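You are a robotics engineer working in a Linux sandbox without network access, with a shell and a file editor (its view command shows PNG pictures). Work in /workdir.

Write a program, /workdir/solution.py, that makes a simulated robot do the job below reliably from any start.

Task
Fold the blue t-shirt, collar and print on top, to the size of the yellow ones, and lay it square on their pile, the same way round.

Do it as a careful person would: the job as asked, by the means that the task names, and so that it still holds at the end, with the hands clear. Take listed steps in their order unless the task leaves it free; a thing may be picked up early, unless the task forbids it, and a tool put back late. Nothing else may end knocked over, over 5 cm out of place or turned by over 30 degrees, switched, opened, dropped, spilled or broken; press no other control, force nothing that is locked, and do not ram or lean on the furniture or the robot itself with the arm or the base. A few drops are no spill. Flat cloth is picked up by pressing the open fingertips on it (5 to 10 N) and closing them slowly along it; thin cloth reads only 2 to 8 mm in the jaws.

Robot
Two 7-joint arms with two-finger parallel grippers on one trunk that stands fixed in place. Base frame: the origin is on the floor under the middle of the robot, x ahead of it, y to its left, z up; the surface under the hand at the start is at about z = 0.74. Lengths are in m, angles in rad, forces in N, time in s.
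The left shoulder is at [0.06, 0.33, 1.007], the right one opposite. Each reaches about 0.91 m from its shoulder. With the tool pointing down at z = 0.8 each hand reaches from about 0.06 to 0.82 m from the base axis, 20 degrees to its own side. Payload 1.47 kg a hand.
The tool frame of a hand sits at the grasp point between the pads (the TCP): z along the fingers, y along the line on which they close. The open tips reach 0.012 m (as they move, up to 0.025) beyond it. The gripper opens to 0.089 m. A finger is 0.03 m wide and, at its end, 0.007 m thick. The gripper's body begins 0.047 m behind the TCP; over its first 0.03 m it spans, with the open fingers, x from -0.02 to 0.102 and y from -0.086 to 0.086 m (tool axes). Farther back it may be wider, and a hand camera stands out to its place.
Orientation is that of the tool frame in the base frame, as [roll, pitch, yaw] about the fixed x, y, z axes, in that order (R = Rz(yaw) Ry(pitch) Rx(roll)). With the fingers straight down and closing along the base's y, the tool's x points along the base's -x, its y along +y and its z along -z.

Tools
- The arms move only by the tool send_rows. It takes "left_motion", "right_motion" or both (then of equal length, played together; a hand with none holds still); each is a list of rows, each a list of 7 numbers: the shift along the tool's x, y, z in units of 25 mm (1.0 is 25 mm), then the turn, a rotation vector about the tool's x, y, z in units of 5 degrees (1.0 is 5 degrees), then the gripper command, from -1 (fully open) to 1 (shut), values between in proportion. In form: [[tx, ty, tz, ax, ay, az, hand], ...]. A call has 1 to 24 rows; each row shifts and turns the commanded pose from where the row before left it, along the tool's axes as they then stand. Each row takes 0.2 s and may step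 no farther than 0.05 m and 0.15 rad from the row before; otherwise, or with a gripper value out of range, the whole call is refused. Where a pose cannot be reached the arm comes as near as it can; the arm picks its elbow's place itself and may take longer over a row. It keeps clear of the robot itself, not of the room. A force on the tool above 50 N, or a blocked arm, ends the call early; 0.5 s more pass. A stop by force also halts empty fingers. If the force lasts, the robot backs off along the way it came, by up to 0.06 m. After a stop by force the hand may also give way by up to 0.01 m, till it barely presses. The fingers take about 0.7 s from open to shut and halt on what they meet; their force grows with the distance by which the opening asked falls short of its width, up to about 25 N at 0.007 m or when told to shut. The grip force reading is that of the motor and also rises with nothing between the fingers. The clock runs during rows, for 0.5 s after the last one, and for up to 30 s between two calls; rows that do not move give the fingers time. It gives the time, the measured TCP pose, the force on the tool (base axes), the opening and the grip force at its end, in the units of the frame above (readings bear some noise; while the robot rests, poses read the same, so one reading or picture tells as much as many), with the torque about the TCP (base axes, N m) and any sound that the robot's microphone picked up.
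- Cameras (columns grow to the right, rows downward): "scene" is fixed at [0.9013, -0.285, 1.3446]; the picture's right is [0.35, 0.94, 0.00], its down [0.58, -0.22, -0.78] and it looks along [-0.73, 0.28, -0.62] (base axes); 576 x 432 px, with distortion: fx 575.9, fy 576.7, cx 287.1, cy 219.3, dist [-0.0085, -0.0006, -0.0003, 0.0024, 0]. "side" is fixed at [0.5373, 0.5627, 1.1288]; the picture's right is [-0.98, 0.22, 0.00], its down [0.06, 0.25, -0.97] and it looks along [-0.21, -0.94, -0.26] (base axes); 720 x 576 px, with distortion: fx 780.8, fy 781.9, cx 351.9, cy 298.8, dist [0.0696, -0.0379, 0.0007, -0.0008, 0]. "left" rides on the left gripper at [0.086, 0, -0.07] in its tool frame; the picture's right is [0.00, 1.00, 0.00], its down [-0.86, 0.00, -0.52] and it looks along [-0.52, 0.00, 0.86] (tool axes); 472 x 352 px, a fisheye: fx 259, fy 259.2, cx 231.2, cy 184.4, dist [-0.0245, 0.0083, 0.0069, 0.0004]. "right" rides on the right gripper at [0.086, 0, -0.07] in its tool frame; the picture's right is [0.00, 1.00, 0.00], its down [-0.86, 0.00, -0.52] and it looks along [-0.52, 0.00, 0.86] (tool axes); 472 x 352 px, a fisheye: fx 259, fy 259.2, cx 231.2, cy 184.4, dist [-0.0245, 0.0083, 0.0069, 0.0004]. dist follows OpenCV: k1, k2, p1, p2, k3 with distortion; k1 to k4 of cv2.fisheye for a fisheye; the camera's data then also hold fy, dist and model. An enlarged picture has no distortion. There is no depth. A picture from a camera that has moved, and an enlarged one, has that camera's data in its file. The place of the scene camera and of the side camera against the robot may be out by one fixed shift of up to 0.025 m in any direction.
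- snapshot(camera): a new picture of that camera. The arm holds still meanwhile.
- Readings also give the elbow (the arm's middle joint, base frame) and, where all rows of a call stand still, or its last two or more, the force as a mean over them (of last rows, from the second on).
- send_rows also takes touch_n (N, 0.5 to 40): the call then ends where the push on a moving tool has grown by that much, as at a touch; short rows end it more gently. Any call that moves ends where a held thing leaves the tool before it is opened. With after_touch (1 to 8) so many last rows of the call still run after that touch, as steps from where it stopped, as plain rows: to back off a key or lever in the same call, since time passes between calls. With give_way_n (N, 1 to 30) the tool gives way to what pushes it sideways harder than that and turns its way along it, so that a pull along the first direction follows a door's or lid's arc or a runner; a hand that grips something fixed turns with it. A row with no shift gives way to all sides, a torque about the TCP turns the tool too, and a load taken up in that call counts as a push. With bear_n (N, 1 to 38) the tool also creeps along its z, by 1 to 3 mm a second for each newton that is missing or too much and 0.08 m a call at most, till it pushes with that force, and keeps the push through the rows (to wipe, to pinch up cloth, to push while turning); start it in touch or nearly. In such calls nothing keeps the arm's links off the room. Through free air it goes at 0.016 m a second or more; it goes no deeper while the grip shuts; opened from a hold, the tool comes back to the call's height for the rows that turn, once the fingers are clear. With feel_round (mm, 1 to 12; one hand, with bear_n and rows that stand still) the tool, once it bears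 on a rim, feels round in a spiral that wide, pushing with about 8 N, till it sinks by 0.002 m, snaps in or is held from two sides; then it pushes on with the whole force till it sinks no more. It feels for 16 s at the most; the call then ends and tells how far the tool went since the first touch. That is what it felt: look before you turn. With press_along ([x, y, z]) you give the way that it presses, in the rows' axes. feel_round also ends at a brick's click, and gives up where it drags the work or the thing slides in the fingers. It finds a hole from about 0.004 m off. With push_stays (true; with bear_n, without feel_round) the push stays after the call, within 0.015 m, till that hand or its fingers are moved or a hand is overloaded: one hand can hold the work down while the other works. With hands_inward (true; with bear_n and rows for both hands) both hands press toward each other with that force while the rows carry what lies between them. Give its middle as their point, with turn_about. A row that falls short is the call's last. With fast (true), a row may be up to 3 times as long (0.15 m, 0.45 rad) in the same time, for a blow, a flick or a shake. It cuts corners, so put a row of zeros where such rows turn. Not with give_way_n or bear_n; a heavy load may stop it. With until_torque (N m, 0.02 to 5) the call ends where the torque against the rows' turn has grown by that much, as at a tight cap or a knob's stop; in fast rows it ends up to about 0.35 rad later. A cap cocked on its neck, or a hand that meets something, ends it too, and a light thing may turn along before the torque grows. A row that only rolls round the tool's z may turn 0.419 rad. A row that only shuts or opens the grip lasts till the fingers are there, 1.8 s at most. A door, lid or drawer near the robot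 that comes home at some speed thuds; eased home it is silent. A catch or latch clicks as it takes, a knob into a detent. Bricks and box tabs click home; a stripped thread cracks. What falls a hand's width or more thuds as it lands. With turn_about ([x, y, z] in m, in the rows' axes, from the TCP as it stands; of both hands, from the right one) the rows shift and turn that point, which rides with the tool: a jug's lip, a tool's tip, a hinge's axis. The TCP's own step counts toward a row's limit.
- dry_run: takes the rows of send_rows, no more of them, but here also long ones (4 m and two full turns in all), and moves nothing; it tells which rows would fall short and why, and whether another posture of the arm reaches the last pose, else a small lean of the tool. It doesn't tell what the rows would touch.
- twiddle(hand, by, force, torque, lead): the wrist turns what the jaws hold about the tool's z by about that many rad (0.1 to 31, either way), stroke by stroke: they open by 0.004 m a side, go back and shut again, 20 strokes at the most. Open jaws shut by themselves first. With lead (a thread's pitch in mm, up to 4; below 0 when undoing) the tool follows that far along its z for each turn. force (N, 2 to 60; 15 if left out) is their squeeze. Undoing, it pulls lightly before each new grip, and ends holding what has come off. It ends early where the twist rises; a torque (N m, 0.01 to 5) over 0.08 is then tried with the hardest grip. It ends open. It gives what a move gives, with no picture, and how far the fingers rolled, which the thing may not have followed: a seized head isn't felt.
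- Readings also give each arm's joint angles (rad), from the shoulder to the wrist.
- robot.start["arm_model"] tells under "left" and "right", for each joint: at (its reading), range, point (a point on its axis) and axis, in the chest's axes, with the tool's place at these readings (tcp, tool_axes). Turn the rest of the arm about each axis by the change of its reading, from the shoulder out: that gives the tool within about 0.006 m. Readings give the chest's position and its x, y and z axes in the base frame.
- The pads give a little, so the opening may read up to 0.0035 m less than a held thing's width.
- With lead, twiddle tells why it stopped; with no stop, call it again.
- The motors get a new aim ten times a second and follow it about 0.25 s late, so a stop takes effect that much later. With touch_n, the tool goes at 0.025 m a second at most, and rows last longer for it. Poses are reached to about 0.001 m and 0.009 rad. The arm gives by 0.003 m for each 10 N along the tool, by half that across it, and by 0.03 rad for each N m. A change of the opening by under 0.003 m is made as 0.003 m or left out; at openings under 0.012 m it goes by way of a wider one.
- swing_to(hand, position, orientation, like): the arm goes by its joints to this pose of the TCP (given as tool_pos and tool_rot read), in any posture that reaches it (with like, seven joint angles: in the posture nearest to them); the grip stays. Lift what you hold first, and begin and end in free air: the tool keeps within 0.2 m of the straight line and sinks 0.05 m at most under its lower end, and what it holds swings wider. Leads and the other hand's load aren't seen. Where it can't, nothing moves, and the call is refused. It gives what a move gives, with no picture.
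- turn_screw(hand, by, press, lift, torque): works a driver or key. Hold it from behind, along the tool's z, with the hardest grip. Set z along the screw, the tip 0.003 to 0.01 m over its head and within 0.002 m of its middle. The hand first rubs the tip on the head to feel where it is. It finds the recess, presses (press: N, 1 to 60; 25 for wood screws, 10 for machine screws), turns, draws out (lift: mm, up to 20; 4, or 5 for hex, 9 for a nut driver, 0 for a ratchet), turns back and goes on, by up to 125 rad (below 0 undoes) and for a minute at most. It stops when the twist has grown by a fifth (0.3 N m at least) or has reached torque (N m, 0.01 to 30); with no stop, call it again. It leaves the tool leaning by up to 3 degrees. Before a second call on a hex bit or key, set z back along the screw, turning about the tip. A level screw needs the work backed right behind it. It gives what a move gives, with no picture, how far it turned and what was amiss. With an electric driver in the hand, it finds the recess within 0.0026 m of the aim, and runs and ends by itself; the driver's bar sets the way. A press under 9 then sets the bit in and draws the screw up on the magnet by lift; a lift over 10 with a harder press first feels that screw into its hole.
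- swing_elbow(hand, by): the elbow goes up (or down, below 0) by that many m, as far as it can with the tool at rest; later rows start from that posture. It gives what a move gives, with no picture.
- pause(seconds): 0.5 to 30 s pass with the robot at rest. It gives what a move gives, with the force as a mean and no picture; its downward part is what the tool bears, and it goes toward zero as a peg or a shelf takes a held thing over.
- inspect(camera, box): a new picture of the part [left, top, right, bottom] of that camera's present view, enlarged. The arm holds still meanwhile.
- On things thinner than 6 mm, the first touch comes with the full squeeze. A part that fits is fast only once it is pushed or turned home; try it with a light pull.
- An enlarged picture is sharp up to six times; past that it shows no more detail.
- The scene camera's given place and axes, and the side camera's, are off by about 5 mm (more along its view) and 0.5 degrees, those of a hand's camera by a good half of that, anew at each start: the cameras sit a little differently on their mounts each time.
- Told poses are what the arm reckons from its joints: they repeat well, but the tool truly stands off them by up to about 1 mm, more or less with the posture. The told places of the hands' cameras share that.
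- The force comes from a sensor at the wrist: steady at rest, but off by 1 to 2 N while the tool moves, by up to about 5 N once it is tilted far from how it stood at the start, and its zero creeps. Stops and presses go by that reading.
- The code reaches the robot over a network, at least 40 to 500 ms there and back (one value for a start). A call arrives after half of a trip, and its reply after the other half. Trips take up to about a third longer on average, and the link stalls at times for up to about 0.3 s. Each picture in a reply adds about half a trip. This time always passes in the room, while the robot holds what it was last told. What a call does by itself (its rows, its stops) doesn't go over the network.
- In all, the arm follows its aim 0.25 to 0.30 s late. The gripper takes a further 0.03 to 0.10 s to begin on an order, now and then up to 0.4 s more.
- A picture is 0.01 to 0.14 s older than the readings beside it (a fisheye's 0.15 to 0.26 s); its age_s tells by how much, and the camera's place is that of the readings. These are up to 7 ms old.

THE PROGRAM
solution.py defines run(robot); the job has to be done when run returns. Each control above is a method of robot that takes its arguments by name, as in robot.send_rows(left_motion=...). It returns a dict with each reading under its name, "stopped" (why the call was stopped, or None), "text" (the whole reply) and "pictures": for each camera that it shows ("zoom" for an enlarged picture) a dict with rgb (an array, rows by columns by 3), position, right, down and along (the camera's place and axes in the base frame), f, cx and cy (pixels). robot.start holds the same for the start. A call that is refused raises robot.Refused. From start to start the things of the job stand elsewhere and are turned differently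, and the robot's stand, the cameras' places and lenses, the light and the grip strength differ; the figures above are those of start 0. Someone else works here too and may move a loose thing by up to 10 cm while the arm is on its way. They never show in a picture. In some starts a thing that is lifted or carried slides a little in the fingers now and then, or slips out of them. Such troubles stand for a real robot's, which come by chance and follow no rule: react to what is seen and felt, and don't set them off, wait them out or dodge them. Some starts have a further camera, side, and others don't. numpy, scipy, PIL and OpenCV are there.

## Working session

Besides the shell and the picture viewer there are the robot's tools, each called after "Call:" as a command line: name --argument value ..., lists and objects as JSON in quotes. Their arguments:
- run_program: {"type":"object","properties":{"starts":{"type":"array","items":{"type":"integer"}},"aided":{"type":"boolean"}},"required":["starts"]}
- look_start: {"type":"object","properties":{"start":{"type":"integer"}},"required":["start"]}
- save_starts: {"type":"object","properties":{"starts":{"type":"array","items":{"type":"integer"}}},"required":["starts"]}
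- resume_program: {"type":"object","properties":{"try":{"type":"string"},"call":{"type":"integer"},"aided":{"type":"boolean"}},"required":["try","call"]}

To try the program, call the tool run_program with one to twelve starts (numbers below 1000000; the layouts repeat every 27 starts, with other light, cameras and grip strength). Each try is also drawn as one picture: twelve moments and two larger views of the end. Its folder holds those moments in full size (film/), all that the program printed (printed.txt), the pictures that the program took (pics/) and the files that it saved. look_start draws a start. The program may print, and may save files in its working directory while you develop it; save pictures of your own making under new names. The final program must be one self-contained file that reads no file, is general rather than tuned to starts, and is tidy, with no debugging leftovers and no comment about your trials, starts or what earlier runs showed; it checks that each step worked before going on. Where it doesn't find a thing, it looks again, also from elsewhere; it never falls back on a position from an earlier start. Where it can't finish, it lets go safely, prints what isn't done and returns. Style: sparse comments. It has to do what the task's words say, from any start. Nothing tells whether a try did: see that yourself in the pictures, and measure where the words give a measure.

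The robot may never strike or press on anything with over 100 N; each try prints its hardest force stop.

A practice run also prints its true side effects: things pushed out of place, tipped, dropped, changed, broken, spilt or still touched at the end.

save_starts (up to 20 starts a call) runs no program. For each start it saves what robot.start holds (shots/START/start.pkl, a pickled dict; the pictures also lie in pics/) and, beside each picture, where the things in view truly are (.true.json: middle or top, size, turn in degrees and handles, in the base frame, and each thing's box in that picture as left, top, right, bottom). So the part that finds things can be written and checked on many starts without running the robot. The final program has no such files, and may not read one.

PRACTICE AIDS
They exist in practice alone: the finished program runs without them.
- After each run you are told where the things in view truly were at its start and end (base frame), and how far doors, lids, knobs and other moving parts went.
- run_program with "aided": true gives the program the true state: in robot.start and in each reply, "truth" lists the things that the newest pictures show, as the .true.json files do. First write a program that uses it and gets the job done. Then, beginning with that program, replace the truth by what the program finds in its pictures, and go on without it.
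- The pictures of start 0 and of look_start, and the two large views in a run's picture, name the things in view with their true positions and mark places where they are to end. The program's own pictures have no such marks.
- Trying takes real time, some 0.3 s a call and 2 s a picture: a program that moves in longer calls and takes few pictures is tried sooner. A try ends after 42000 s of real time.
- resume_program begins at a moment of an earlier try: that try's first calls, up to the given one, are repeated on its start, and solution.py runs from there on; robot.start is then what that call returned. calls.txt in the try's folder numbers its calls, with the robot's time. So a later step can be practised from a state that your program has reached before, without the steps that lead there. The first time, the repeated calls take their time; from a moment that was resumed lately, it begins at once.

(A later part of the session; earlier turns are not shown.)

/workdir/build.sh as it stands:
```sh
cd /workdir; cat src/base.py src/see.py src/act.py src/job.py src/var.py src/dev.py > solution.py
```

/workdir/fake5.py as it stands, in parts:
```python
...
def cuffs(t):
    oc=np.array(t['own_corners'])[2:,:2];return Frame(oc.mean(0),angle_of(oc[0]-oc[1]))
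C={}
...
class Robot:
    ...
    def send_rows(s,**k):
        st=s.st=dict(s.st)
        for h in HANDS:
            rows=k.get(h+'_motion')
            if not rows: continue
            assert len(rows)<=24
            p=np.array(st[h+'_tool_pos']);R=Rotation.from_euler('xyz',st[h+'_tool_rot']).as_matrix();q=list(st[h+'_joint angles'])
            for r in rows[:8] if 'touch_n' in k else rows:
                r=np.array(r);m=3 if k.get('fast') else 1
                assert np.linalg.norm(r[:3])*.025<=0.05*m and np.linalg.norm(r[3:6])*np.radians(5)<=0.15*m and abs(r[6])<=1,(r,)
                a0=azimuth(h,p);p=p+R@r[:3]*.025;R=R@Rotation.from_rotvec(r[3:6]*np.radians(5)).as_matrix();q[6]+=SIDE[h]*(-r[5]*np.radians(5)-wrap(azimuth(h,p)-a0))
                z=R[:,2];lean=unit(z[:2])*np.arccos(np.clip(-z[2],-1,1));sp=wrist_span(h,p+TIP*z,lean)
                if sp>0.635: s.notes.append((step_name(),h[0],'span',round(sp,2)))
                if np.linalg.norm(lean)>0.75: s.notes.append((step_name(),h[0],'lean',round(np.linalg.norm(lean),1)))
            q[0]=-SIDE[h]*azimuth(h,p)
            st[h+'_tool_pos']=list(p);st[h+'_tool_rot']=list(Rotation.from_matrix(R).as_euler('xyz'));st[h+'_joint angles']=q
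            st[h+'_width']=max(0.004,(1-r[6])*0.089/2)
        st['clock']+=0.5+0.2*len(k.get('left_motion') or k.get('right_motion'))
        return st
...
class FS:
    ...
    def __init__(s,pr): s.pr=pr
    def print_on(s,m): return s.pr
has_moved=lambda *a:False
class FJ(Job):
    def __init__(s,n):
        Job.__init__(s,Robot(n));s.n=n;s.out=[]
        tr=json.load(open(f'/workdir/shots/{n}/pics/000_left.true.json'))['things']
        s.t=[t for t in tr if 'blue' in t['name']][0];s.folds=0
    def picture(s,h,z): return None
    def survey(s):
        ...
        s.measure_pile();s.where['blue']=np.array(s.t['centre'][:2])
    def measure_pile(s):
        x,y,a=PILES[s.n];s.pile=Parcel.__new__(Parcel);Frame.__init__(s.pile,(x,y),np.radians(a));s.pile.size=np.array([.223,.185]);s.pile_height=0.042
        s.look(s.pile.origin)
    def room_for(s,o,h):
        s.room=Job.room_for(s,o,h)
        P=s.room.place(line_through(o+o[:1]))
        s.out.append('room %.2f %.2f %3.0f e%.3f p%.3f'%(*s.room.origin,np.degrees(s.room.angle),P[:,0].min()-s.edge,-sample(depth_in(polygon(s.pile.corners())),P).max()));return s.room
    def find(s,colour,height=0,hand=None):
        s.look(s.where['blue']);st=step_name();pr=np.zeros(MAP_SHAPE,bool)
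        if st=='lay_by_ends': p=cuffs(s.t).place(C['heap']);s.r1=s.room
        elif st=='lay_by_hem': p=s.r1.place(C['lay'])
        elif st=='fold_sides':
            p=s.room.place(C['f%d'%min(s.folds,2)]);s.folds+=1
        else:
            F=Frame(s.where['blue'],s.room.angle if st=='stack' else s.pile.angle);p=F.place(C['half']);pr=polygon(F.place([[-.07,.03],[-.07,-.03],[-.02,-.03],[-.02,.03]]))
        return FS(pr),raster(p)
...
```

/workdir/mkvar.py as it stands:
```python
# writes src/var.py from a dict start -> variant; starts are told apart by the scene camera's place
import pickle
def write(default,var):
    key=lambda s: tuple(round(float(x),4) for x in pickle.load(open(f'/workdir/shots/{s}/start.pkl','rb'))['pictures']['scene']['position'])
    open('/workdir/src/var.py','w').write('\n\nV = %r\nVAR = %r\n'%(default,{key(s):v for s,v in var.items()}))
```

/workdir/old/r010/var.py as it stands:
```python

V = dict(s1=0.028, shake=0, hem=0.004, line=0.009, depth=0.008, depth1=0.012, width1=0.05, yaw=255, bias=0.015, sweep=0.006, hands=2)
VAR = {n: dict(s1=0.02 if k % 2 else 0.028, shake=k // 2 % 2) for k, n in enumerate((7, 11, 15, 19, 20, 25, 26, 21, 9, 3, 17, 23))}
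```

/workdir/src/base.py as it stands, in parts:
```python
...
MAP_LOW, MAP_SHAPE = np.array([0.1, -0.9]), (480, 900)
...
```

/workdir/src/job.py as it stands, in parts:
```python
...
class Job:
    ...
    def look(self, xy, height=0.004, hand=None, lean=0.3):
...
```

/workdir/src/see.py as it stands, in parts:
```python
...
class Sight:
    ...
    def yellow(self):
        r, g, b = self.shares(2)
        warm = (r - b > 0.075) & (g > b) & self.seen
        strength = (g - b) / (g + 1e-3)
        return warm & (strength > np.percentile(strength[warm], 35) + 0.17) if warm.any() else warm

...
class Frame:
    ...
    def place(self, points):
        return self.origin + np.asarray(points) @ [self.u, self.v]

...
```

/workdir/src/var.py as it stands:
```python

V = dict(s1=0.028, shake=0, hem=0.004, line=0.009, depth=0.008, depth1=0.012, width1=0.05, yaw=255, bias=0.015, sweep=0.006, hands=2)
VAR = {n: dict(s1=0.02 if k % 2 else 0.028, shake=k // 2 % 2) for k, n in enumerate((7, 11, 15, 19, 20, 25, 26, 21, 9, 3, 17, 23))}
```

```bash
cd /workdir && python - <<'E'
import mkvar
d=dict(hem=0.004,line=0.017,shift=-0.035,rise=0.39,toe=0.0,corner=0.022,bias=0.012)
mkvar.write(d,{46:dict(line=.017,shift=-.035,corner=.018),73:dict(line=.024,shift=-.01,toe=.4,corner=.018),47:dict(line=.024,shift=-.035,corner=.018),74:dict(line=.017,shift=-.01,toe=.4,corner=.018),
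 61:dict(line=.017,shift=-.01),42:dict(line=.024,shift=-.035,toe=.3),48:dict(line=.024,shift=-.01),63:dict(line=.017,shift=-.035,toe=.3),
 54:dict(line=.017,shift=-.01,toe=.3),66:dict(line=.024,shift=-.035),44:dict(line=.017,shift=-.035),50:dict(line=.024,shift=-.01,toe=.3)})
s=open('fake5.py').read()
s=s.replace("def measure_pile(s):","def measure_pile(s,h=None):").replace("def room_for(s,o,h):\n        s.room=Job.room_for(s,o,h)","def room_for(s,o,h,w):\n        s.room=Job.room_for(s,o,h,w);s.rooms.append(s.room)")
s=s.replace("s.n=n;s.out=[]","s.n=n;s.out=[];s.rooms=[]")
s=s.replace("""        if st=='lay_by_ends': p=cuffs(s.t).place(C['heap']);s.r1=s.room
        elif st=='lay_by_hem': p=s.r1.place(C['lay'])""","""        if st=='spread': p=s.rooms[0].place(C['lay']) if s.rooms else cuffs(s.t).place(C['heap'])""")
s=s.replace("s.look(s.where['blue']);st","s.look(s.where['blue'],0,hand);st")
s=s.replace("def picture(s,h,z): return None","def picture(s,h,z): return FS(None)")
s=s.replace("    def print_on(s,m): return s.pr","    def print_on(s,m): return s.pr\n    def yellow(s): return np.zeros(MAP_SHAPE,bool)")
s=s.replace("has_moved=lambda *a:False","has_moved=lambda *a:False\nParcel.follow=lambda *a:False\nif len(sys.argv)>1 and '=' in sys.argv[1]: V.update(eval('dict(%s)'%sys.argv.pop(1)))")
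s=s.replace("max(0.004,(1-r[6])","max(0.006,(1-r[6])").replace("sp>0.635","sp>0.644").replace("rows[:8] if 'touch_n' in k","rows[:(13 if len(rows)>10 else 2)] if 'touch_n' in k")
s=s.replace("        st['clock']+=","        st['stopped']='touch' if 'touch_n' in k else None\n        st['clock']+=")
open('fake5.py','w').write(s)
E
sh build.sh && time python fake5.py corner=0.018 2>&1 | cut -c1-230; python fake5.py toe=0.4,corner=0.018 19 20 15 9 0 23 | cut -c1-230
```

```text
0 room 0.60 -0.21   0 e0.084 p0.040 l0.0r0.0/25 room 0.70 -0.15   5 e0.063 p0.040 l0.0r0.0/116 r0.0 r0.0 l0.2r0.2/70 l0.2r0.2/83 
1 room 0.64 -0.11   0 e0.072 p0.050 l0.0r0.0/24 room 0.76 -0.06   5 e0.071 p0.029 l0.0r0.0/116 r0.0 r0.0 l0.2r0.2/70 l0.2r0.2/83 {'tack r lean': 0.8}
2 room 0.64 -0.06   0 e0.168 p0.042 l0.0r0.0/58 room 0.66 -0.02   0 e0.068 p0.049 l0.0r0.0/116 r0.0 l0.0 l0.2r0.2/70 l0.2r0.2/83 
3 room 0.55 -0.26   0 e0.080 p0.049 l0.0r0.0/25 room 0.66 -0.20   5 e0.069 p0.043 l0.0r0.0/109 r0.0 r0.0 l0.2r0.2/70 l0.2r0.2/83 
4 room 0.56 -0.22   0 e0.076 p0.049 l0.0r0.0/21 room 0.68 -0.16   5 e0.075 p0.037 l0.0r0.0/116 r0.0 r0.0 l0.2r0.2/70 l0.2r0.2/83 
5 room 0.60 -0.05   0 e0.082 p0.045 l0.0r0.0/58 room 0.71 -0.06   0 e0.072 p0.050 l0.0r0.0/116 r0.0 r0.0 l0.2r0.2/70 l0.2r0.2/83 
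6 room 0.60 -0.16   0 e0.134 p0.045 l0.0r0.0/59 room 0.66 -0.10   5 e0.073 p0.046 l0.0r0.0/116 r0.0 r0.0 l0.2r0.2/70 l0.2r0.2/83 
7 room 0.75 -0.33  10 e0.059 p0.035 l0.1r0.0/31 room 0.81 -0.20  25 e0.047 p0.019 l0.0r0.0/104 r0.0 r0.0 l0.2r0.2/64 l0.3r0.2/86 {'_hem l lean': 1.0, '_hem l span': 0.65, 'ides l lean': 1.0}
8 room 0.64 -0.06   0 e0.172 p0.045 l0.0r0.0/25 room 0.66 -0.04   5 e0.071 p0.027 l0.0r0.0/116 r0.0 r0.0 l0.2r0.2/70 l0.2r0.2/83 
9 room 0.64 -0.11   0 e0.074 p0.045 l0.0r0.0/59 room 0.75 -0.04   0 e0.064 p0.042 l0.0r0.0/116 r0.0 l0.0 l0.2r0.2/70 l0.2r0.2/83 
10 room 0.59 -0.21   0 e0.068 p0.051 l0.0r0.0/25 room 0.71 -0.11   5 e0.067 p0.041 l0.0r0.0/116 r0.0 r0.0 l0.2r0.2/70 l0.2r0.2/83 
11 room 0.55 -0.33   0 e0.080 p0.050 l0.0r0.0/24 room 0.66 -0.25  15 e0.075 p0.042 l0.0r0.0/103 r0.0 r0.0 l0.2r0.2/70 l0.2r0.2/83 
12 room 0.59 -0.20   0 e0.070 p0.046 l0.0r0.0/58 room 0.71 -0.14   5 e0.069 p0.042 l0.0r0.0/116 r0.0 r0.0 l0.2r0.2/70 l0.2r0.2/83 
13 room 0.59 -0.20   0 e0.078 p0.045 l0.0r0.0/25 room 0.70 -0.15  10 e0.068 p0.043 l0.0r0.0/116 r0.0 r0.0 l0.2r0.2/70 l0.2r0.2/83 
14 room 0.64 -0.11   0 e0.076 p0.050 l0.0r0.0/25 room 0.75 -0.11   5 e0.065 p0.044 l0.0r0.0/116 r0.0 r0.0 l0.2r0.2/70 l0.2r0.2/83 
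15 room 0.59 -0.38   0 e0.070 p0.048 l0.0r0.0/25 room 0.73 -0.29  20 e0.102 p0.037 l0.0r0.0/101 r0.0 r0.0 l0.2r0.2/52 l0.3r0.2/90 {'_hem l lean': 1.0, 'ides l lean': 0.9}
16 room 0.60 -0.19   0 e0.084 p0.044 l0.0r0.0/24 room 0.71 -0.14   5 e0.073 p0.028 l0.0r0.0/116 r0.0 r0.0 l0.2r0.2/70 l0.2r0.2/83 
17 room 0.60 -0.18   0 e0.140 p0.042 l0.0r0.0/59 room 0.65 -0.15   5 e0.069 p0.049 l0.0r0.0/116 r0.0 r0.0 l0.2r0.2/70 l0.2r0.2/83 
18 room 0.55 -0.21   0 e0.078 p0.049 l0.0r0.0/25 room 0.66 -0.12   5 e0.067 p0.043 l0.0r0.0/116 r0.0 r0.0 l0.2r0.2/70 l0.2r0.2/83 
19 room 0.57 0.00   0 e0.084 p0.254 l0.0r0.0/60 room 0.67 0.01   0 e0.064 p0.224 l0.0r0.0/116 r0.0 l0.0 l0.2r0.2/70 l0.2r0.2/83 {'tack r lean': 1.3}
20 room 0.69 0.00   0 e0.074 p0.053 l0.0r0.0/61 room 0.80 0.00   0 e0.064 p0.093 l0.0r0.0/116 r0.0 l0.0 l0.2r0.2/70 l0.2r0.2/83 {'tack r lean': 1.2}
21 room 0.65 0.00   0 e0.132 p0.042 l0.0r0.0/25 room 0.71 0.00   0 e0.072 p0.085 l0.0r0.0/116 r0.0 l0.0 l0.2r0.2/70 l0.2r0.2/83 {'tack r lean': 0.8}
22 room 0.63 -0.04   0 e0.112 p0.050 l0.0r0.0/25 room 0.71 -0.05   0 e0.072 p0.051 l0.0r0.0/116 r0.0 l0.0 l0.2r0.2/70 l0.2r0.2/83 
23 room 0.62 -0.10   0 e0.096 p0.047 l0.0r0.0/25 room 0.71 -0.10   5 e0.065 p0.043 l0.0r0.0/116 r0.0 r0.0 l0.2r0.2/70 l0.2r0.2/83 
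24 room 0.64 -0.10   0 e0.072 p0.043 l0.0r0.0/60 room 0.76 -0.09   5 e0.071 p0.050 l0.0r0.0/116 r0.0 r0.0 l0.2r0.2/70 l0.2r0.2/83 
25 room 0.73 -0.17   0 e0.072 p0.049 l0.0r0.0/59 room 0.83 -0.07   5 e0.051 p0.033 l0.0r0.0/116 r0.0 r0.0 l0.2r0.2/70 l0.2r0.2/82 
26 room 0.68 -0.23   0 e0.068 p0.050 l0.0r0.0/59 room 0.79 -0.12  10 e0.058 p0.039 l0.0r0.0/116 r0.0 r0.0 l0.2r0.2/70 l0.2r0.2/83 
19 room 0.57 0.00   0 e0.084 p0.254 l0.0r0.0/60 room 0.67 0.01   0 e0.064 p0.224 l0.0r0.0/116 r0.0 l0.0 l0.2r0.2/70 l0.2r0.2/83 {'tack r lean': 1.5}
20 room 0.69 0.00   0 e0.074 p0.053 l0.0r0.0/61 room 0.80 0.00   0 e0.064 p0.093 l0.0r0.0/116 r0.0 l0.0 l0.2r0.2/70 l0.2r0.2/83 {'tack r lean': 1.3}
15 room 0.59 -0.38   0 e0.070 p0.048 l0.0r0.0/25 room 0.73 -0.29  20 e0.102 p0.037 l0.0r0.0/101 r0.0 r0.0 l0.2r0.2/52 l0.3r0.2/90 {'_hem l lean': 1.0, 'ides l lean': 0.9}
9 room 0.64 -0.11   0 e0.074 p0.045 l0.0r0.0/59 room 0.75 -0.04   0 e0.064 p0.042 l0.0r0.0/116 r0.0 l0.0 l0.2r0.2/70 l0.2r0.2/83 
0 room 0.60 -0.21   0 e0.084 p0.040 l0.0r0.0/25 room 0.70 -0.15   5 e0.063 p0.040 l0.0r0.0/116 r0.0 r0.0 l0.2r0.2/70 l0.2r0.2/83 
23 room 0.62 -0.10   0 e0.096 p0.047 l0.0r0.0/25 room 0.71 -0.10   5 e0.065 p0.043 l0.0r0.0/116 r0.0 r0.0 l0.2r0.2/70 l0.2r0.2/83 {'tack r lean': 0.9}
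real	0m32.552s
user	0m30.748s
sys	0m1.200s
```

```bash
cd /workdir && ls && cat src/var.py && wc -l src/*.py solution.py && cat build.sh
```

```text
build.sh
cam.py
fake.py
fake4.py
fake5.py
lib.py
mkvar.py
mont.py
ms.py
old
pics
pv.py
runs
shots
solution.py
src
start0
sv.py
svc.py
t1.py
t2.py
t3.py
t4.py
t5.py
t6.py
v


V = {'hem': 0.004, 'line': 0.017, 'shift': -0.035, 'rise': 0.39, 'toe': 0.0, 'corner': 0.022, 'bias': 0.012}
VAR = {(0.0124, 0.714, 1.2848): {'line': 0.017, 'shift': -0.035, 'corner': 0.018}, (0.7568, 0.3571, 1.4751): {'line': 0.024, 'shift': -0.01, 'toe': 0.4, 'corner': 0.018}, (0.8129, 0.329, 1.5005): {'line': 0.024, 'shift': -0.035, 'corner': 0.018}, (0.5813, 0.5068, 1.4902): {'line': 0.017, 'shift': -0.01, 'toe': 0.4, 'corner': 0.018}, (1.0152, 0.0679, 1.3641): {'line': 0.017, 'shift': -0.01}, (0.8082, -0.4165, 1.4599): {'line': 0.024, 'shift': -0.035, 'toe': 0.3}, (0.8559, -0.0513, 1.4563): {'line': 0.024, 'shift': -0.01}, (0.7182, -0.4681, 1.3046): {'line': 0.017, 'shift': -0.035, 'toe': 0.3}, (0.8737, 0.0367, 1.4165): {'line': 0.017, 'shift': -0.01, 'toe': 0.3}, (0.8597, -0.095, 1.4078): {'line': 0.024, 'shift': -0.035}, (0.8177, -0.2878, 1.3687): {'line': 0.017, 'shift': -0.035}, (0.7532, -0.2424, 1.4272): {'line': 0.024, 'shift': -0.01, 'toe': 0.3}}
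    98 src/act.py
   265 src/base.py
    78 src/dev.py
    22 src/e1.py
    35 src/e2.py
   149 src/e3.py
   205 src/e4.py
   199 src/e5.py
   181 src/e6.py
   327 src/job.py
    30 src/k1.py
   279 src/see.py
     4 src/var.py
  1051 solution.py
  2923 total
cd /workdir; cat src/base.py src/see.py src/act.py src/job.py src/var.py src/dev.py > solution.py
```

```bash
cd /workdir && cat src/job.py
```

```text
# ---------------------------------------------------------------- the job

class Job:
    def __init__(self, robot):
        self.arms = Arms(robot)
        self.table = np.zeros(MAP_SHAPE, bool)
        self.pile = self.pile_height = self.room = None
        self.where = {}

    # -- looking

    def picture(self, hand, height):
        cam = self.arms.call('snapshot', camera=hand)['pictures'][hand]
        return Sight(cam, self.arms.pose(hand), height)

    def look(self, xy, height=0.004, hand=None, lean=0.3):
        hand = hand or nearer_hand(xy)
        tip = [np.clip(xy[0], 0.35, 0.75) - 0.05, np.clip(xy[1], -0.65, 0.65), 1.16]
        travel(self.arms, {hand: Pose(tip, np.pi * SIDE[hand], (lean, 0), FULL)})
        for h in HANDS:
            self.arms.straighten(h)
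        self.arms.call('pause', seconds=0.5)
        return self.picture(hand, height)

    def find(self, colour, height=0.004, hand=None):
        """A sight from right above the blue shirt or the yellow pile, and its mask."""
        spots = [self.where.get(colour), (0.55, 0.0), (0.55, -0.45), (0.55, 0.45), (0.35, 0.0), (0.75, 0.0)]
        for spot in spots:
            for _ in range(3 * (spot is not None)):
                sight = self.look(spot, height, hand)
                mask = biggest(getattr(sight, colour)() & self.table)
                if area(mask) < 0.01:
                    break
                points = places(mask)
                self.where[colour] = middle = (points.min(0) + points.max(0)) / 2
                if sight.shows_whole(mask) and dist(middle, spot) < 0.06:
                    return sight, mask
                spot = middle
            hand = None
        raise Trouble(f'the {colour} cloth was not found')

    def survey(self):
        wood = np.zeros(MAP_SHAPE, bool)
        for y in (-0.3, 0.3):
            sight = self.look((0.5, y), 0.0, lean=0.42)
            wood |= sight.table()
            for colour in ('blue', 'yellow'):
                mask = biggest(getattr(sight, colour)() & hull_of(wood))
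                if area(mask) > 0.01:
                    self.where[colour] = places(mask).mean(0)
        self.table = np.maximum.accumulate(hull_of(wood))
        self.measure_pile()

    def measure_pile(self, hand=None):
        sight, mask = self.find('yellow', self.pile_height or 0.03, hand)
        if self.pile_height is None:
            hand = nearer_hand(self.where['yellow'])
            second = self.look(self.where['yellow'] - [0, 0.16 * SIDE[hand]], sight.height, hand)
            self.pile_height = height_of_print([(sight, mask), (second, biggest(second.yellow() & self.table))]) + 0.006
        sight = sight.on_level(self.pile_height - 0.014)
        pile = Parcel(sight, hull_of(biggest(sight.yellow() & self.table)))
        if not pile.face_up:
            raise Trouble('the print on the pile was not found')
        self.pile = pile

    def floor_at(self, xy, margin=0.03):
        return self.pile_height if (np.abs(self.pile.local(xy)) < self.pile.size / 2 + margin).all() else 0.0

    def room_for(self, outline, holds, ways):
        """The frame in which that outline lies on the table and clear of the pile, with the holds in reach."""
        free = np.minimum(depth_in(self.table) - 0.025, -depth_in(polygon(self.pile.corners())))
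        outline = line_through(outline + outline[:1], 0.03)
        origins = np.stack(np.meshgrid(np.arange(0.55, 0.9, 0.01), np.arange(-0.5, 0.5, 0.01)), -1).reshape(-1, 2)
        angles, costs = np.radians(np.arange(-30, 31, 5)), []
        for angle in angles:
            turned = Frame((0, 0), angle)
            clear = sample(free, origins[:, None] + turned.place(outline)).min(1)
            cost = ((0.045 - clear).clip(0) / 0.012) ** 2 + (angle / 0.25) ** 2 + (origins[:, 1] / 0.5) ** 2
            for hand, point, slack in holds:
                reach = arm_length(hand, origins + turned.place(point))
                cost += ((reach - 0.76).clip(0) / slack) ** 2 + ((reach - 0.6).clip(0) / 0.25) ** 2
            costs.append(cost)
        for k in np.argsort(costs, axis=None)[:300]:
            room = Frame(origins[k % len(origins)], angles[k // len(origins)])
            if feasible(ways(room), 0.02):
                self.room = room
                return room
        raise Trouble('there is no room to lay the shirt out')

    # -- gripping

    def pinch(self, grips, sight, mask, least=0.0012):
        """Presses the open fingertips on the cloth and closes them; lets go again unless every hand has cloth."""
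        arms, poses = self.arms, {h: level_grip(h, g) for h, g in grips.items()}
        floor = max(self.floor_at(g.tip) for g in grips.values())
        apart = 0.1 * (len(grips) - 1)
        travel(arms, {h: Pose(at(p.tip[:2] + [0, apart * SIDE[h]], floor + 0.18), p.yaw, p.lean, p.width) for h, p in poses.items()})
        arms.move({h: [Pose(at(p.tip, floor + 0.08), None, p.lean)] * 2 for h, p in poses.items()})
        if any(has_moved(mask, self.picture(h, sight.height), p.tip[:2]) for h, p in poses.items()):
            return False
        arms.move({h: [Pose(at(p.tip, floor + lowest(p) + z), None, p.lean) for z in (0.016, 0.007)] for h, p in poses.items()})
        width = max(p.width for p in poses.values())
        arms.jaws(grips, [width] * 4 + [width / 2, 0.0], bear_n=7)
        if all(arms.opening(h) > least for h in grips):
            return True
        release(arms, grips, width)
        return False

    def let_go(self):
        """Lays whatever the hands hold on the free part of the table and opens them."""
        arms = self.arms
        held = {h: p for h, p in arms.poses().items() if arms.holds(h)}
        try:
            if held and self.room:
                shift = self.room.place([-0.06, 0]) - np.mean([p.tip[:2] for p in held.values()], 0)
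                ways = {h: [Pose(np.maximum(arms.pose(h).tip, at((-1, -1), 0.3))), Pose(HOME[h] + [0, 0.2 * SIDE[h], 0]), Pose()] for h in HANDS}
                for h, p in held.items():
                    ways[h][1:] = [Pose(at(p.tip[:2] + shift - k * self.room.u, z), None, p.lean) for k, z in ((0.2, 0.3), (0, 0.04))]
                    ways[h][0].lean = p.lean
                arms.move(ways)
                self.where['blue'] = self.room.place([-0.15, 0])
        finally:
            arms.jaws(HANDS, [0.045] * 3)

    # -- the steps

    def lay_by_ends(self, sight, mask, turn, misses):
        """Takes two ends of the shirt, draws them taut and lays it out; tells whether it got hold of them."""
        arms, longer = self.arms, 0.11 * (turn > 0)

        def laying(room, span=0.42):
            return level_pair(room, [(-0.35 - longer, 0.34 + longer, span), (-0.05, 0.04, span), (0, 0.012, span)])

        outline = both_sides([(0.03, 0.23), (-0.08, 0.22), (-0.27 - longer, 0.17)])
        room = self.room_for(outline, [(h, (0, 0.21 * SIDE[h]), 0.03) for h in HANDS], laying)
        ends = pick_ends(mask, turn)
        line, inset = unit(ends[0] - ends[1]), 0.026 + 0.004 * misses
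        grips = {}
        for h, p in zip(HANDS, ends):
            points = places(mask)
            inward = unit(points[np.linalg.norm(points - p, axis=1) < 0.04].mean(0) - p) if turn else -SIDE[h] * line
            grips[h] = Pose(p + inset * inward, yaw_for(h, p, perp(line), SIDE[h] * line), np.zeros(2), 0.04)
        while gap_between({h: level_grip(h, g) for h, g in grips.items()}) < 0.012 and np.linalg.norm(grips['left'].lean) < 0.4:
            for h, g in grips.items():
                g.lean = g.lean - 0.05 * SIDE[h] * line
        if not self.pinch(grips, sight, mask):
            return False
        span = dist(grips['left'].tip, grips['right'].tip) + 0.05 * (turn == 0)
        yaws = {h: g.yaw + room.angle + np.pi / 2 - angle_of(line) for h, g in grips.items()}
        ways = level_pair(room, [(-0.15, 0.26, span), (-0.23, 0.38 + longer, span)], yaws)
        arms.move({h: [Pose(at(g.tip, 0.08), None, g.lean)] + ways[h] for h, g in grips.items()})
        arms.move(laying(room, stretch(arms, 0.58, 3.5)), step=0.04)
        release(arms, HANDS, 0.04)
        self.where['blue'] = room.place([-0.12, 0])
        return True

    def lay_by_hem(self, sight, mask, hem, misses):
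        """Hangs the shirt by its hem, lays it face down and turns the corners in; tells whether it got hold of them."""
        arms = self.arms

        def yaws(room, degrees):
            return {h: room.angle + SIDE[h] * np.radians(degrees) for h in HANDS}

        def laying(room, span=0.3):
            legs = [level_pair(room, [(u, z, span)], yaws(room, yaw)) for u, z, yaw in ((-0.445, 0.46, 90), (-0.05, 0.04, 120), (0, 0.015, 135))]
            return {h: [leg[h][0] for leg in legs] for h in HANDS}

        outline = [(u - 0.39, v - 0.015) for u, v in both_sides(COLLAR[2:3] + FLANK)]
        holds = [(h, (0, 0.16 * SIDE[h]), 0.03) for h in HANDS] + [(h, (0, 0.03 * SIDE[h]), 0.07) for h in HANDS]
        room = self.room_for(outline, holds, laying)
        points = places(mask)
        points = points[hem.local(points)[:, 0] < 0.1]
        grips = {}
        for h in HANDS:
            out = unit(SIDE[h] * np.sign(hem.v[1]) * hem.v - hem.u)
            tip = extreme(points, out) - (0.008 + 0.004 * misses) * out
            grips[h] = Pose(tip, SIDE[h] * 1.3 + wrap(angle_of(perp(out)) - SIDE[h] * 1.3, np.pi), None, 0.034)
        if not self.pinch(grips, sight, mask):
            return False
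        ways = level_pair(room, [(-0.22, 0.36, 0.28), (-0.22, 0.48, 0.28)], yaws(room, 90))
        arms.move({h: [Pose(at(g.tip + 0.04 * hem.u, 0.12))] + ways[h] for h, g in grips.items()})
        span = stretch(arms, HEM + 0.05, 2.5)
        ways = laying(room, span)
        arms.move({h: way[:1] for h, way in ways.items()}, step=0.025)
        arms.move({h: way[1:] for h, way in ways.items()}, step=0.04)
        for h in ('right', 'left'):
            s = SIDE[h]
            start, end = arms.pose(h).tip[:2], room.place([0, s * (self.pile.size[1] - span / 2 + V['hem'])])
            way = [Pose(at(xy, z + 0.006), yaws(room, 150 + 15 * k)[h]) for k, (xy, z) in enumerate(arc(start, end, 0.045, 0.008))]
            turned = feasible({h: way})
            if turned:
                arms.move({h: way}, step=0.03)
            release(arms, [h], 0.035, 0.012 * unit(room.u + (-s if turned else s) * room.v))
            if h == 'right':
                arms.move({h: [Pose(at(room.place([-0.25, -0.45]), 0.35))]})
        self.where['blue'] = room.place([-0.18, 0])
        return True

    def spread(self, turn):
        """Lays the shirt out, as often as it takes, until it can be laid on its face by the hem."""
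        misses = 0
        for turn_limit in [turn + 6] * 12:
            sight, mask = self.find('blue')
            hem = find_hem(mask)
            if hem and self.lay_by_hem(sight, mask, hem, misses):
                return
            if not hem and self.lay_by_ends(sight, mask, turn, misses):
                turn, misses = turn + 1, 0
            elif misses < 3:
                misses += 1
            else:
                turn, misses = turn + 1, 0
            if turn > turn_limit:
                break
        raise Trouble('the shirt could not be spread')

    def fold_sides(self):
        """Turns over whatever lies beyond the two fold lines, until a strip is left."""
        line, misses = self.pile.size[1] / 2 - V['line'], 0
        for _ in range(10):
            sight, mask = self.find('blue')
            shirt, miss = find_collar(mask, self.room.angle)
            local = shirt.local(places(mask))
            if area(sight.print_on(mask)) > 0.0004 or miss > 0.004 or abs(local[:, 0].max() - LENGTH) > 0.035:
                raise Trouble('the shirt does not lie flat on its face')
            flap = next_flap(local, line)
            if flap is None:
                return shirt, sight, mask
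            (u, v), s = flap, np.sign(flap[1])
            shift = np.interp(abs(v), [0.19, 0.225], [0.0, V['shift']])
            v -= s * (0.009 + 0.005 * misses)
            across = line if u < 0.3 else self.pile.size[1] / 2
            start, end = shirt.place([u, v]), shirt.place([u + shift, 2 * s * across - v])
            hand = nearer_hand(start, end)
            if not self.pinch({hand: Pose(start, yaw_for(hand, start, shirt.v, shirt.u), None, 0.032)}, sight, mask):
                misses += 1
                continue
            misses = 0
            self.arms.move({hand: [Pose(at(xy, z)) for xy, z in arc(start, end, V['rise'] * dist(start, end), 0.014)]}, step=0.03)
            release(self.arms, [hand], 0.032, -s * shirt.v * 0.02)
        raise Trouble('the sides would not stay folded')

    def fold_in_half(self):
        """Carries the shoulders over to the hem, so that the chest comes on top."""
        for attempt in range(4):
            shirt, sight, mask = self.fold_sides()
            local = shirt.local(places(mask))
            low, high = np.percentile(local[local[:, 0] < 0.06, 1], [0.5, 99.5])
            grips = {}
            for h in HANDS:
                v = (low + high) / 2 + SIDE[h] * np.clip((high - low) / 2 - 0.018, 0.056, 0.066)
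                tip = shirt.place([local[np.abs(local[:, 1] - v) < 0.012, 0].min() + 0.016 + 0.005 * attempt, v])
                grips[h] = Pose(tip, shirt.angle + SIDE[h] * np.radians(250), -0.24 * SIDE[h] * shirt.v, 0.045)
            if self.pinch(grips, sight, mask):
                break
        else:
            raise Trouble('the shoulders could not be pinched')
        start = Frame(np.mean([g.tip for g in grips.values()], 0), shirt.angle)
        run = 2 * (self.pile.size[0] - shirt.local(start.origin)[0]) - 0.031
        back = 0.0
        while back < 0.16 and max(arm_length(h, g.tip + (run - back) * shirt.u) for h, g in grips.items()) > 0.835:
            back += 0.01
        stations = [(start.place([-back, 0]), 0.03)] * (back > 0) + arc(start.place([-back, 0]), start.place([run - back, 0]), 0.4 * run, 0.024, 8)
        self.arms.move(carried(grips, start, [(xy, z, shirt.angle) for xy, z in stations]), step=0.035)
        check_hold(self.arms, HANDS)
        release(self.arms, HANDS, 0.045, 0.02 * shirt.u)
        self.where['blue'] = shirt.place([0.33 - back, 0])

    def parcel(self, hand):
        sight, mask = self.find('blue', self.floor_at(self.where['blue'], 0.0) + 0.014, hand)
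        return Parcel(sight, mask), sight, mask

    def onto_pile(self, parcel, grips):
        """Ways that hang the parcel over the far edge of the pile, and ways that lay it down from there."""
        start = Frame(np.mean([g.tip for g in grips.values()], 0), parcel.angle)
        u, v = parcel.local(start.origin)
        hang, angle = parcel.size[0] / 2 - u, parcel.angle + wrap(self.pile.angle - parcel.angle)
        floor, top, toe = self.floor_at(parcel.origin, 0.0), self.pile_height, V['toe']
        lift = [(start.place([k, 0]), z, start.angle, toe * t) for k, z, t in ((0, floor + 0.04, 0), (0.05, floor + 0.15, 0.6), (0.12, top + hang + 0.04, 1))]
        lay = [(self.pile.place([u + V['bias'] + k, v]), top + z, angle, toe * t) for k, z, t in
               ((hang - 0.005, hang + 0.035, 1), (hang - 0.005, hang, 1), (hang - 0.035, hang - 0.017, 1), (0.03, 0.04, 0.3), (0, 0.011, 0))]
        return drawn_in(carried(grips, start, lift + lay), 0.025)

    def stack(self, eye):
        """Hangs the folded shirt by its fold and lays it on the pile, collar first."""
        arms, hand = self.arms, nearer_hand(self.pile.origin)
        for attempt in range(4):
            parcel, sight, mask = self.parcel(eye)
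            if not parcel.is_like(self.pile, 0.06, 0.75):
                raise Trouble('the shirt is not folded to the size of the others')
            local = parcel.local(parcel.points)
            low, high = np.percentile(local[local[:, 0] < -0.06, 1], [0.5, 99.5])

            def edge(k, inset):
                v = (low + high) / 2 + k * ((high - low) / 2 - V['corner'])
                return parcel.place([local[np.abs(local[:, 1] - v) < 0.012, 0].min() + inset + 0.004 * attempt, v])

            grips = {h: Pose(edge(SIDE[h], 0.009), parcel.angle + SIDE[h] * np.radians(255), -0.24 * SIDE[h] * parcel.v, 0.05) for h in HANDS}
            if not feasible(self.onto_pile(parcel, grips)):
                grips = {hand: Pose(edge(0, 0.012), yaw_for(hand, parcel.origin, parcel.u, SIDE[hand] * parcel.v), (0, 0), 0.05)}
            if self.pinch(grips, sight, mask, 0.0012 + 0.0033 * (attempt < 2)):
                break
        else:
            raise Trouble('the folded shirt could not be pinched')
        arms.move({h: way[:4] for h, way in self.onto_pile(parcel, grips).items()}, step=0.03)
        for _ in range(3):
            check_hold(arms, grips)
            sight = self.picture(hand, self.pile_height - 0.006)
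            if not self.pile.follow(sight, biggest(sight.yellow() & self.table)):
                break
            arms.move({h: way[3:4] for h, way in self.onto_pile(parcel, grips).items()}, step=0.03)
        arms.move({h: way[4:] for h, way in self.onto_pile(parcel, grips).items()}, step=0.025)
        release(arms, grips, 0.05, -0.006 * self.pile.u)
        self.where['blue'] = self.where['yellow'] = self.pile.origin

    def do(self):
        self.survey()
        self.spread(0)
        self.fold_in_half()
        eye = nearer_hand(self.pile.origin, self.where['blue'])
        self.measure_pile(eye)
        self.stack(eye)
        parcel = self.parcel(eye)[0]
        say('FINAL', parcel.size.round(3), self.pile.size.round(3), parcel.is_like(self.pile, 0.022, 0.83), parcel.lies_on(self.pile, 0.02))
        travel(self.arms, {})
```

Call:
run_program --starts '[46,73,47,74,61,42,48,63,54,66,44,50]' --aided true

```text
start 46: the program ran to its end; ended at 226 s after 112 calls; force stops 0; side effects: tee is still touched; picture: runs/012_start46/film.png
truly, at the start (base frame, m): blue t-shirt middle [0.42, 0.319, 0.772], its own corners (two of the hem, then the upper outer ends) [[0.342, 0.304, 0.741], [0.412, 0.321, 0.741], [0.482, 0.228, 0.741], [0.355, 0.388, 0.741]], the middle of its top edge [0.506, 0.308, 0.745], 20% lying open; folded yellow t-shirt middle [0.36, 0.548, 0.771], turned -81.0 degrees; folded yellow t-shirt middle [0.371, 0.559, 0.75], turned -84.0 degrees
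truly, at the end (base frame, m): blue t-shirt middle [0.562, -0.011, 0.76], its own corners (two of the hem, then the upper outer ends) [[0.637, 0.04, 0.747], [0.636, -0.009, 0.745], [0.559, 0.016, 0.785], [0.587, -0.043, 0.756]], the middle of its top edge [0.629, -0.021, 0.774], 24% lying open
ution.py", line 590, in check_hold
    raise Trouble('the shirt slipped out of the fingers')
<run_path>.Trouble: the shirt slipped out of the fingers

start 73: the program ran to its end; ended at 293 s after 131 calls; force stops 0; side effects: none; picture: runs/012_start73/film.png
truly, at the start (base frame, m): blue t-shirt middle [0.42, 0.319, 0.772], its own corners (two of the hem, then the upper outer ends) [[0.342, 0.303, 0.741], [0.413, 0.321, 0.741], [0.482, 0.228, 0.741], [0.355, 0.387, 0.741]], the middle of its top edge [0.506, 0.307, 0.745], 20% lying open; folded yellow t-shirt middle [0.36, 0.548, 0.771], turned -81.0 degrees; folded yellow t-shirt middle [0.371, 0.559, 0.75], turned -84.0 degrees
truly, at the end (base frame, m): blue t-shirt middle [0.348, 0.558, 0.797], its own corners (two of the hem, then the upper outer ends) [[0.403, 0.569, 0.786], [0.412, 0.537, 0.789], [0.366, 0.625, 0.81], [0.363, 0.535, 0.805]], the middle of its top edge [0.461, 0.58, 0.783], 26% lying open; folded yellow t-shirt middle [0.361, 0.546, 0.771], turned -82.0 degrees; folded yellow t-shirt middle [0.372, 0.557, 0.75], turned -85.0 degrees

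start 47: the program ran to its end; ended at 265 s after 120 calls; force stops 0; side effects: none; picture: runs/012_start47/film.png
truly, at the start (base frame, m): blue t-shirt middle [0.644, 0.162, 0.772], its own corners (two of the hem, then the upper outer ends) [[0.566, 0.177, 0.741], [0.638, 0.167, 0.741], [0.669, 0.055, 0.741], [0.609, 0.25, 0.741]], the middle of its top edge [0.72, 0.12, 0.745], 21% lying open; folded yellow t-shirt middle [0.632, 0.395, 0.771], turned -100.0 degrees
truly, at the end (base frame, m): blue t-shirt middle [0.628, 0.402, 0.797], its own corners (two of the hem, then the upper outer ends) [[0.698, 0.422, 0.787], [0.671, 0.367, 0.787], [0.677, 0.434, 0.812], [0.626, 0.481, 0.801]], the middle of its top edge [0.739, 0.366, 0.783], 25% lying open

start 74: the program ran to its end; ended at 267 s after 115 calls; force stops 0; side effects: none; picture: runs/012_start74/film.png
truly, at the start (base frame, m): blue t-shirt middle [0.644, 0.163, 0.772], its own corners (two of the hem, then the upper outer ends) [[0.566, 0.177, 0.741], [0.638, 0.168, 0.741], [0.669, 0.055, 0.741], [0.609, 0.25, 0.741]], the middle of its top edge [0.72, 0.121, 0.745], 21% lying open; folded yellow t-shirt middle [0.631, 0.395, 0.771], turned -100.0 degrees; folded yellow t-shirt middle [0.641, 0.392, 0.75], turned -102.0 degrees
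truly, at the end (base frame, m): blue t-shirt middle [0.627, 0.409, 0.796], its own corners (two of the hem, then the upper outer ends) [[0.69, 0.406, 0.793], [0.679, 0.345, 0.788], [0.672, 0.46, 0.808], [0.624, 0.426, 0.799]], the middle of its top edge [0.746, 0.403, 0.783], 29% lying open

start 61: the program ran to its end; ended at 225 s after 108 calls; force stops 0; side effects: none; picture: runs/012_start61/film.png
truly, at the start (base frame, m): blue t-shirt middle [0.678, -0.233, 0.772], its own corners (two of the hem, then the upper outer ends) [[0.601, -0.252, 0.741], [0.671, -0.231, 0.741], [0.745, -0.321, 0.741], [0.61, -0.168, 0.741]], the middle of its top edge [0.765, -0.24, 0.745], 20% lying open; folded yellow t-shirt middle [0.61, 0.046, 0.771], turned -106.0 degrees; folded yellow t-shirt middle [0.62, 0.047, 0.75], turned -108.0 degrees
truly, at the end (base frame, m): blue t-shirt middle [0.601, 0.054, 0.795], its own corners (two of the hem, then the upper outer ends) [[0.671, 0.054, 0.789], [0.653, -0.02, 0.785], [0.651, 0.076, 0.808], [0.617, 0.05, 0.791]], the middle of its top edge [0.719, 0.027, 0.783], 29% lying open

start 42: the program ran to its end; ended at 255 s after 113 calls; force stops 0; side effects: none; picture: runs/012_start42/film.png
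truly, at the start (base frame, m): blue t-shirt middle [0.542, -0.26, 0.772], its own corners (two of the hem, then the upper outer ends) [[0.464, -0.242, 0.741], [0.536, -0.254, 0.741], [0.561, -0.368, 0.741], [0.51, -0.17, 0.741]], the middle of its top edge [0.616, -0.305, 0.745], 21% lying open; folded yellow t-shirt middle [0.423, -0.033, 0.771], turned -79.0 degrees; folded yellow t-shirt middle [0.434, -0.021, 0.75], turned -81.0 degrees
truly, at the end (base frame, m): blue t-shirt middle [0.422, -0.021, 0.798], its own corners (two of the hem, then the upper outer ends) [[0.495, 0.0, 0.785], [0.497, -0.044, 0.786], [0.428, -0.01, 0.814], [0.412, 0.006, 0.799]], the middle of its top edge [0.531, 0.004, 0.783], 25% lying open

start 48: the program ran to its end; ended at 296 s after 123 calls; force stops 0; side effects: none; picture: runs/012_start48/film.png
truly, at the start (base frame, m): blue t-shirt middle [0.528, 0.14, 0.772], its own corners (two of the hem, then the upper outer ends) [[0.452, 0.117, 0.741], [0.52, 0.142, 0.741], [0.599, 0.055, 0.741], [0.457, 0.202, 0.741]], the middle of its top edge [0.614, 0.137, 0.745], 21% lying open; folded yellow t-shirt middle [0.56, 0.384, 0.771], turned -101.0 degrees; folded yellow t-shirt middle [0.57, 0.382, 0.75], turned -103.0 degrees
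truly, at the end (base frame, m): blue t-shirt middle [0.556, 0.397, 0.798], its own corners (two of the hem, then the upper outer ends) [[0.622, 0.405, 0.793], [0.618, 0.36, 0.785], [0.589, 0.441, 0.803], [0.565, 0.385, 0.797]], the middle of its top edge [0.667, 0.389, 0.783], 25% lying open

start 63: the program ran to its end; ended at 264 s after 126 calls; force stops 0; side effects: none; picture: runs/012_start63/film.png
truly, at the start (base frame, m): blue t-shirt middle [0.617, -0.005, 0.772], its own corners (two of the hem, then the upper outer ends) [[0.541, 0.019, 0.741], [0.612, 0.001, 0.741], [0.629, -0.115, 0.741], [0.593, 0.086, 0.741]], the middle of its top edge [0.688, -0.056, 0.745], 20% lying open; folded yellow t-shirt middle [0.639, 0.275, 0.771], turned -107.0 degrees; folded yellow t-shirt middle [0.648, 0.277, 0.75], turned -110.0 degrees
truly, at the end (base frame, m): blue t-shirt middle [0.636, 0.284, 0.797], its own corners (two of the hem, then the upper outer ends) [[0.709, 0.284, 0.788], [0.684, 0.246, 0.789], [0.698, 0.326, 0.809], [0.678, 0.288, 0.792]], the middle of its top edge [0.732, 0.246, 0.783], 24% lying open

start 54: the program ran to its end; ended at 273 s after 115 calls; force stops 0; side effects: none; picture: runs/012_start54/film.png
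truly, at the start (base frame, m): blue t-shirt middle [0.548, -0.095, 0.772], its own corners (two of the hem, then the upper outer ends) [[0.469, -0.101, 0.741], [0.541, -0.092, 0.741], [0.598, -0.194, 0.741], [0.492, -0.019, 0.741]], the middle of its top edge [0.632, -0.117, 0.745], 20% lying open; folded yellow t-shirt middle [0.468, 0.174, 0.771], turned -106.0 degrees; folded yellow t-shirt middle [0.477, 0.175, 0.75], turned -109.0 degrees
truly, at the end (base frame, m): blue t-shirt middle [0.454, 0.187, 0.794], its own corners (two of the hem, then the upper outer ends) [[0.52, 0.171, 0.792], [0.496, 0.103, 0.787], [0.479, 0.208, 0.805], [0.466, 0.189, 0.795]], the middle of its top edge [0.572, 0.164, 0.783], 31% lying open

start 66: the program ran to its end; ended at 247 s after 118 calls; force stops 0; side effects: none; picture: runs/012_start66/film.png
truly, at the start (base frame, m): blue t-shirt middle [0.527, -0.113, 0.772], its own corners (two of the hem, then the upper outer ends) [[0.45, -0.094, 0.741], [0.521, -0.107, 0.741], [0.545, -0.222, 0.741], [0.497, -0.023, 0.741]], the middle of its top edge [0.6, -0.159, 0.745], 21% lying open; folded yellow t-shirt middle [0.453, 0.194, 0.771], turned -111.0 degrees; folded yellow t-shirt middle [0.463, 0.197, 0.75], turned -113.0 degrees
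truly, at the end (base frame, m): blue t-shirt middle [0.445, 0.195, 0.796], its own corners (two of the hem, then the upper outer ends) [[0.514, 0.169, 0.785], [0.474, 0.118, 0.786], [0.511, 0.226, 0.807], [0.45, 0.233, 0.795]], the middle of its top edge [0.553, 0.16, 0.783], 26% lying open

start 44: the program ran to its end; ended at 252 s after 119 calls; force stops 0; side effects: none; picture: runs/012_start44/film.png
truly, at the start (base frame, m): blue t-shirt middle [0.538, -0.051, 0.772], its own corners (two of the hem, then the upper outer ends) [[0.462, -0.028, 0.741], [0.533, -0.045, 0.741], [0.551, -0.161, 0.741], [0.513, 0.04, 0.741]], the middle of its top edge [0.609, -0.101, 0.745], 20% lying open; folded yellow t-shirt middle [0.518, 0.192, 0.771], turned -69.0 degrees; folded yellow t-shirt middle [0.527, 0.201, 0.75], turned -72.0 degrees
truly, at the end (base frame, m): blue t-shirt middle [0.511, 0.197, 0.797], its own corners (two of the hem, then the upper outer ends) [[0.571, 0.257, 0.786], [0.598, 0.204, 0.799], [0.547, 0.212, 0.814], [0.486, 0.212, 0.804]], the middle of its top edge [0.608, 0.247, 0.793], 24% lying open

start 50: the program ran to its end; ended at 276 s after 117 calls; force stops 0; side effects: none; picture: runs/012_start50/film.png
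truly, at the start (base frame, m): blue t-shirt middle [0.533, 0.027, 0.772], its own corners (two of the hem, then the upper outer ends) [[0.462, -0.007, 0.741], [0.526, 0.028, 0.741], [0.616, -0.045, 0.741], [0.453, 0.077, 0.741]], the middle of its top edge [0.619, 0.038, 0.745], 21% lying open; folded yellow t-shirt middle [0.496, 0.275, 0.771], turned -64.0 degrees; folded yellow t-shirt middle [0.503, 0.28, 0.75], turned -66.0 degrees
truly, at the end (base frame, m): blue t-shirt middle [0.487, 0.274, 0.795], its own corners (two of the hem, then the upper outer ends) [[0.562, 0.358, 0.786], [0.577, 0.278, 0.787], [0.47, 0.323, 0.798], [0.465, 0.271, 0.787]], the middle of its top edge [0.59, 0.323, 0.787], 27% lying open
```

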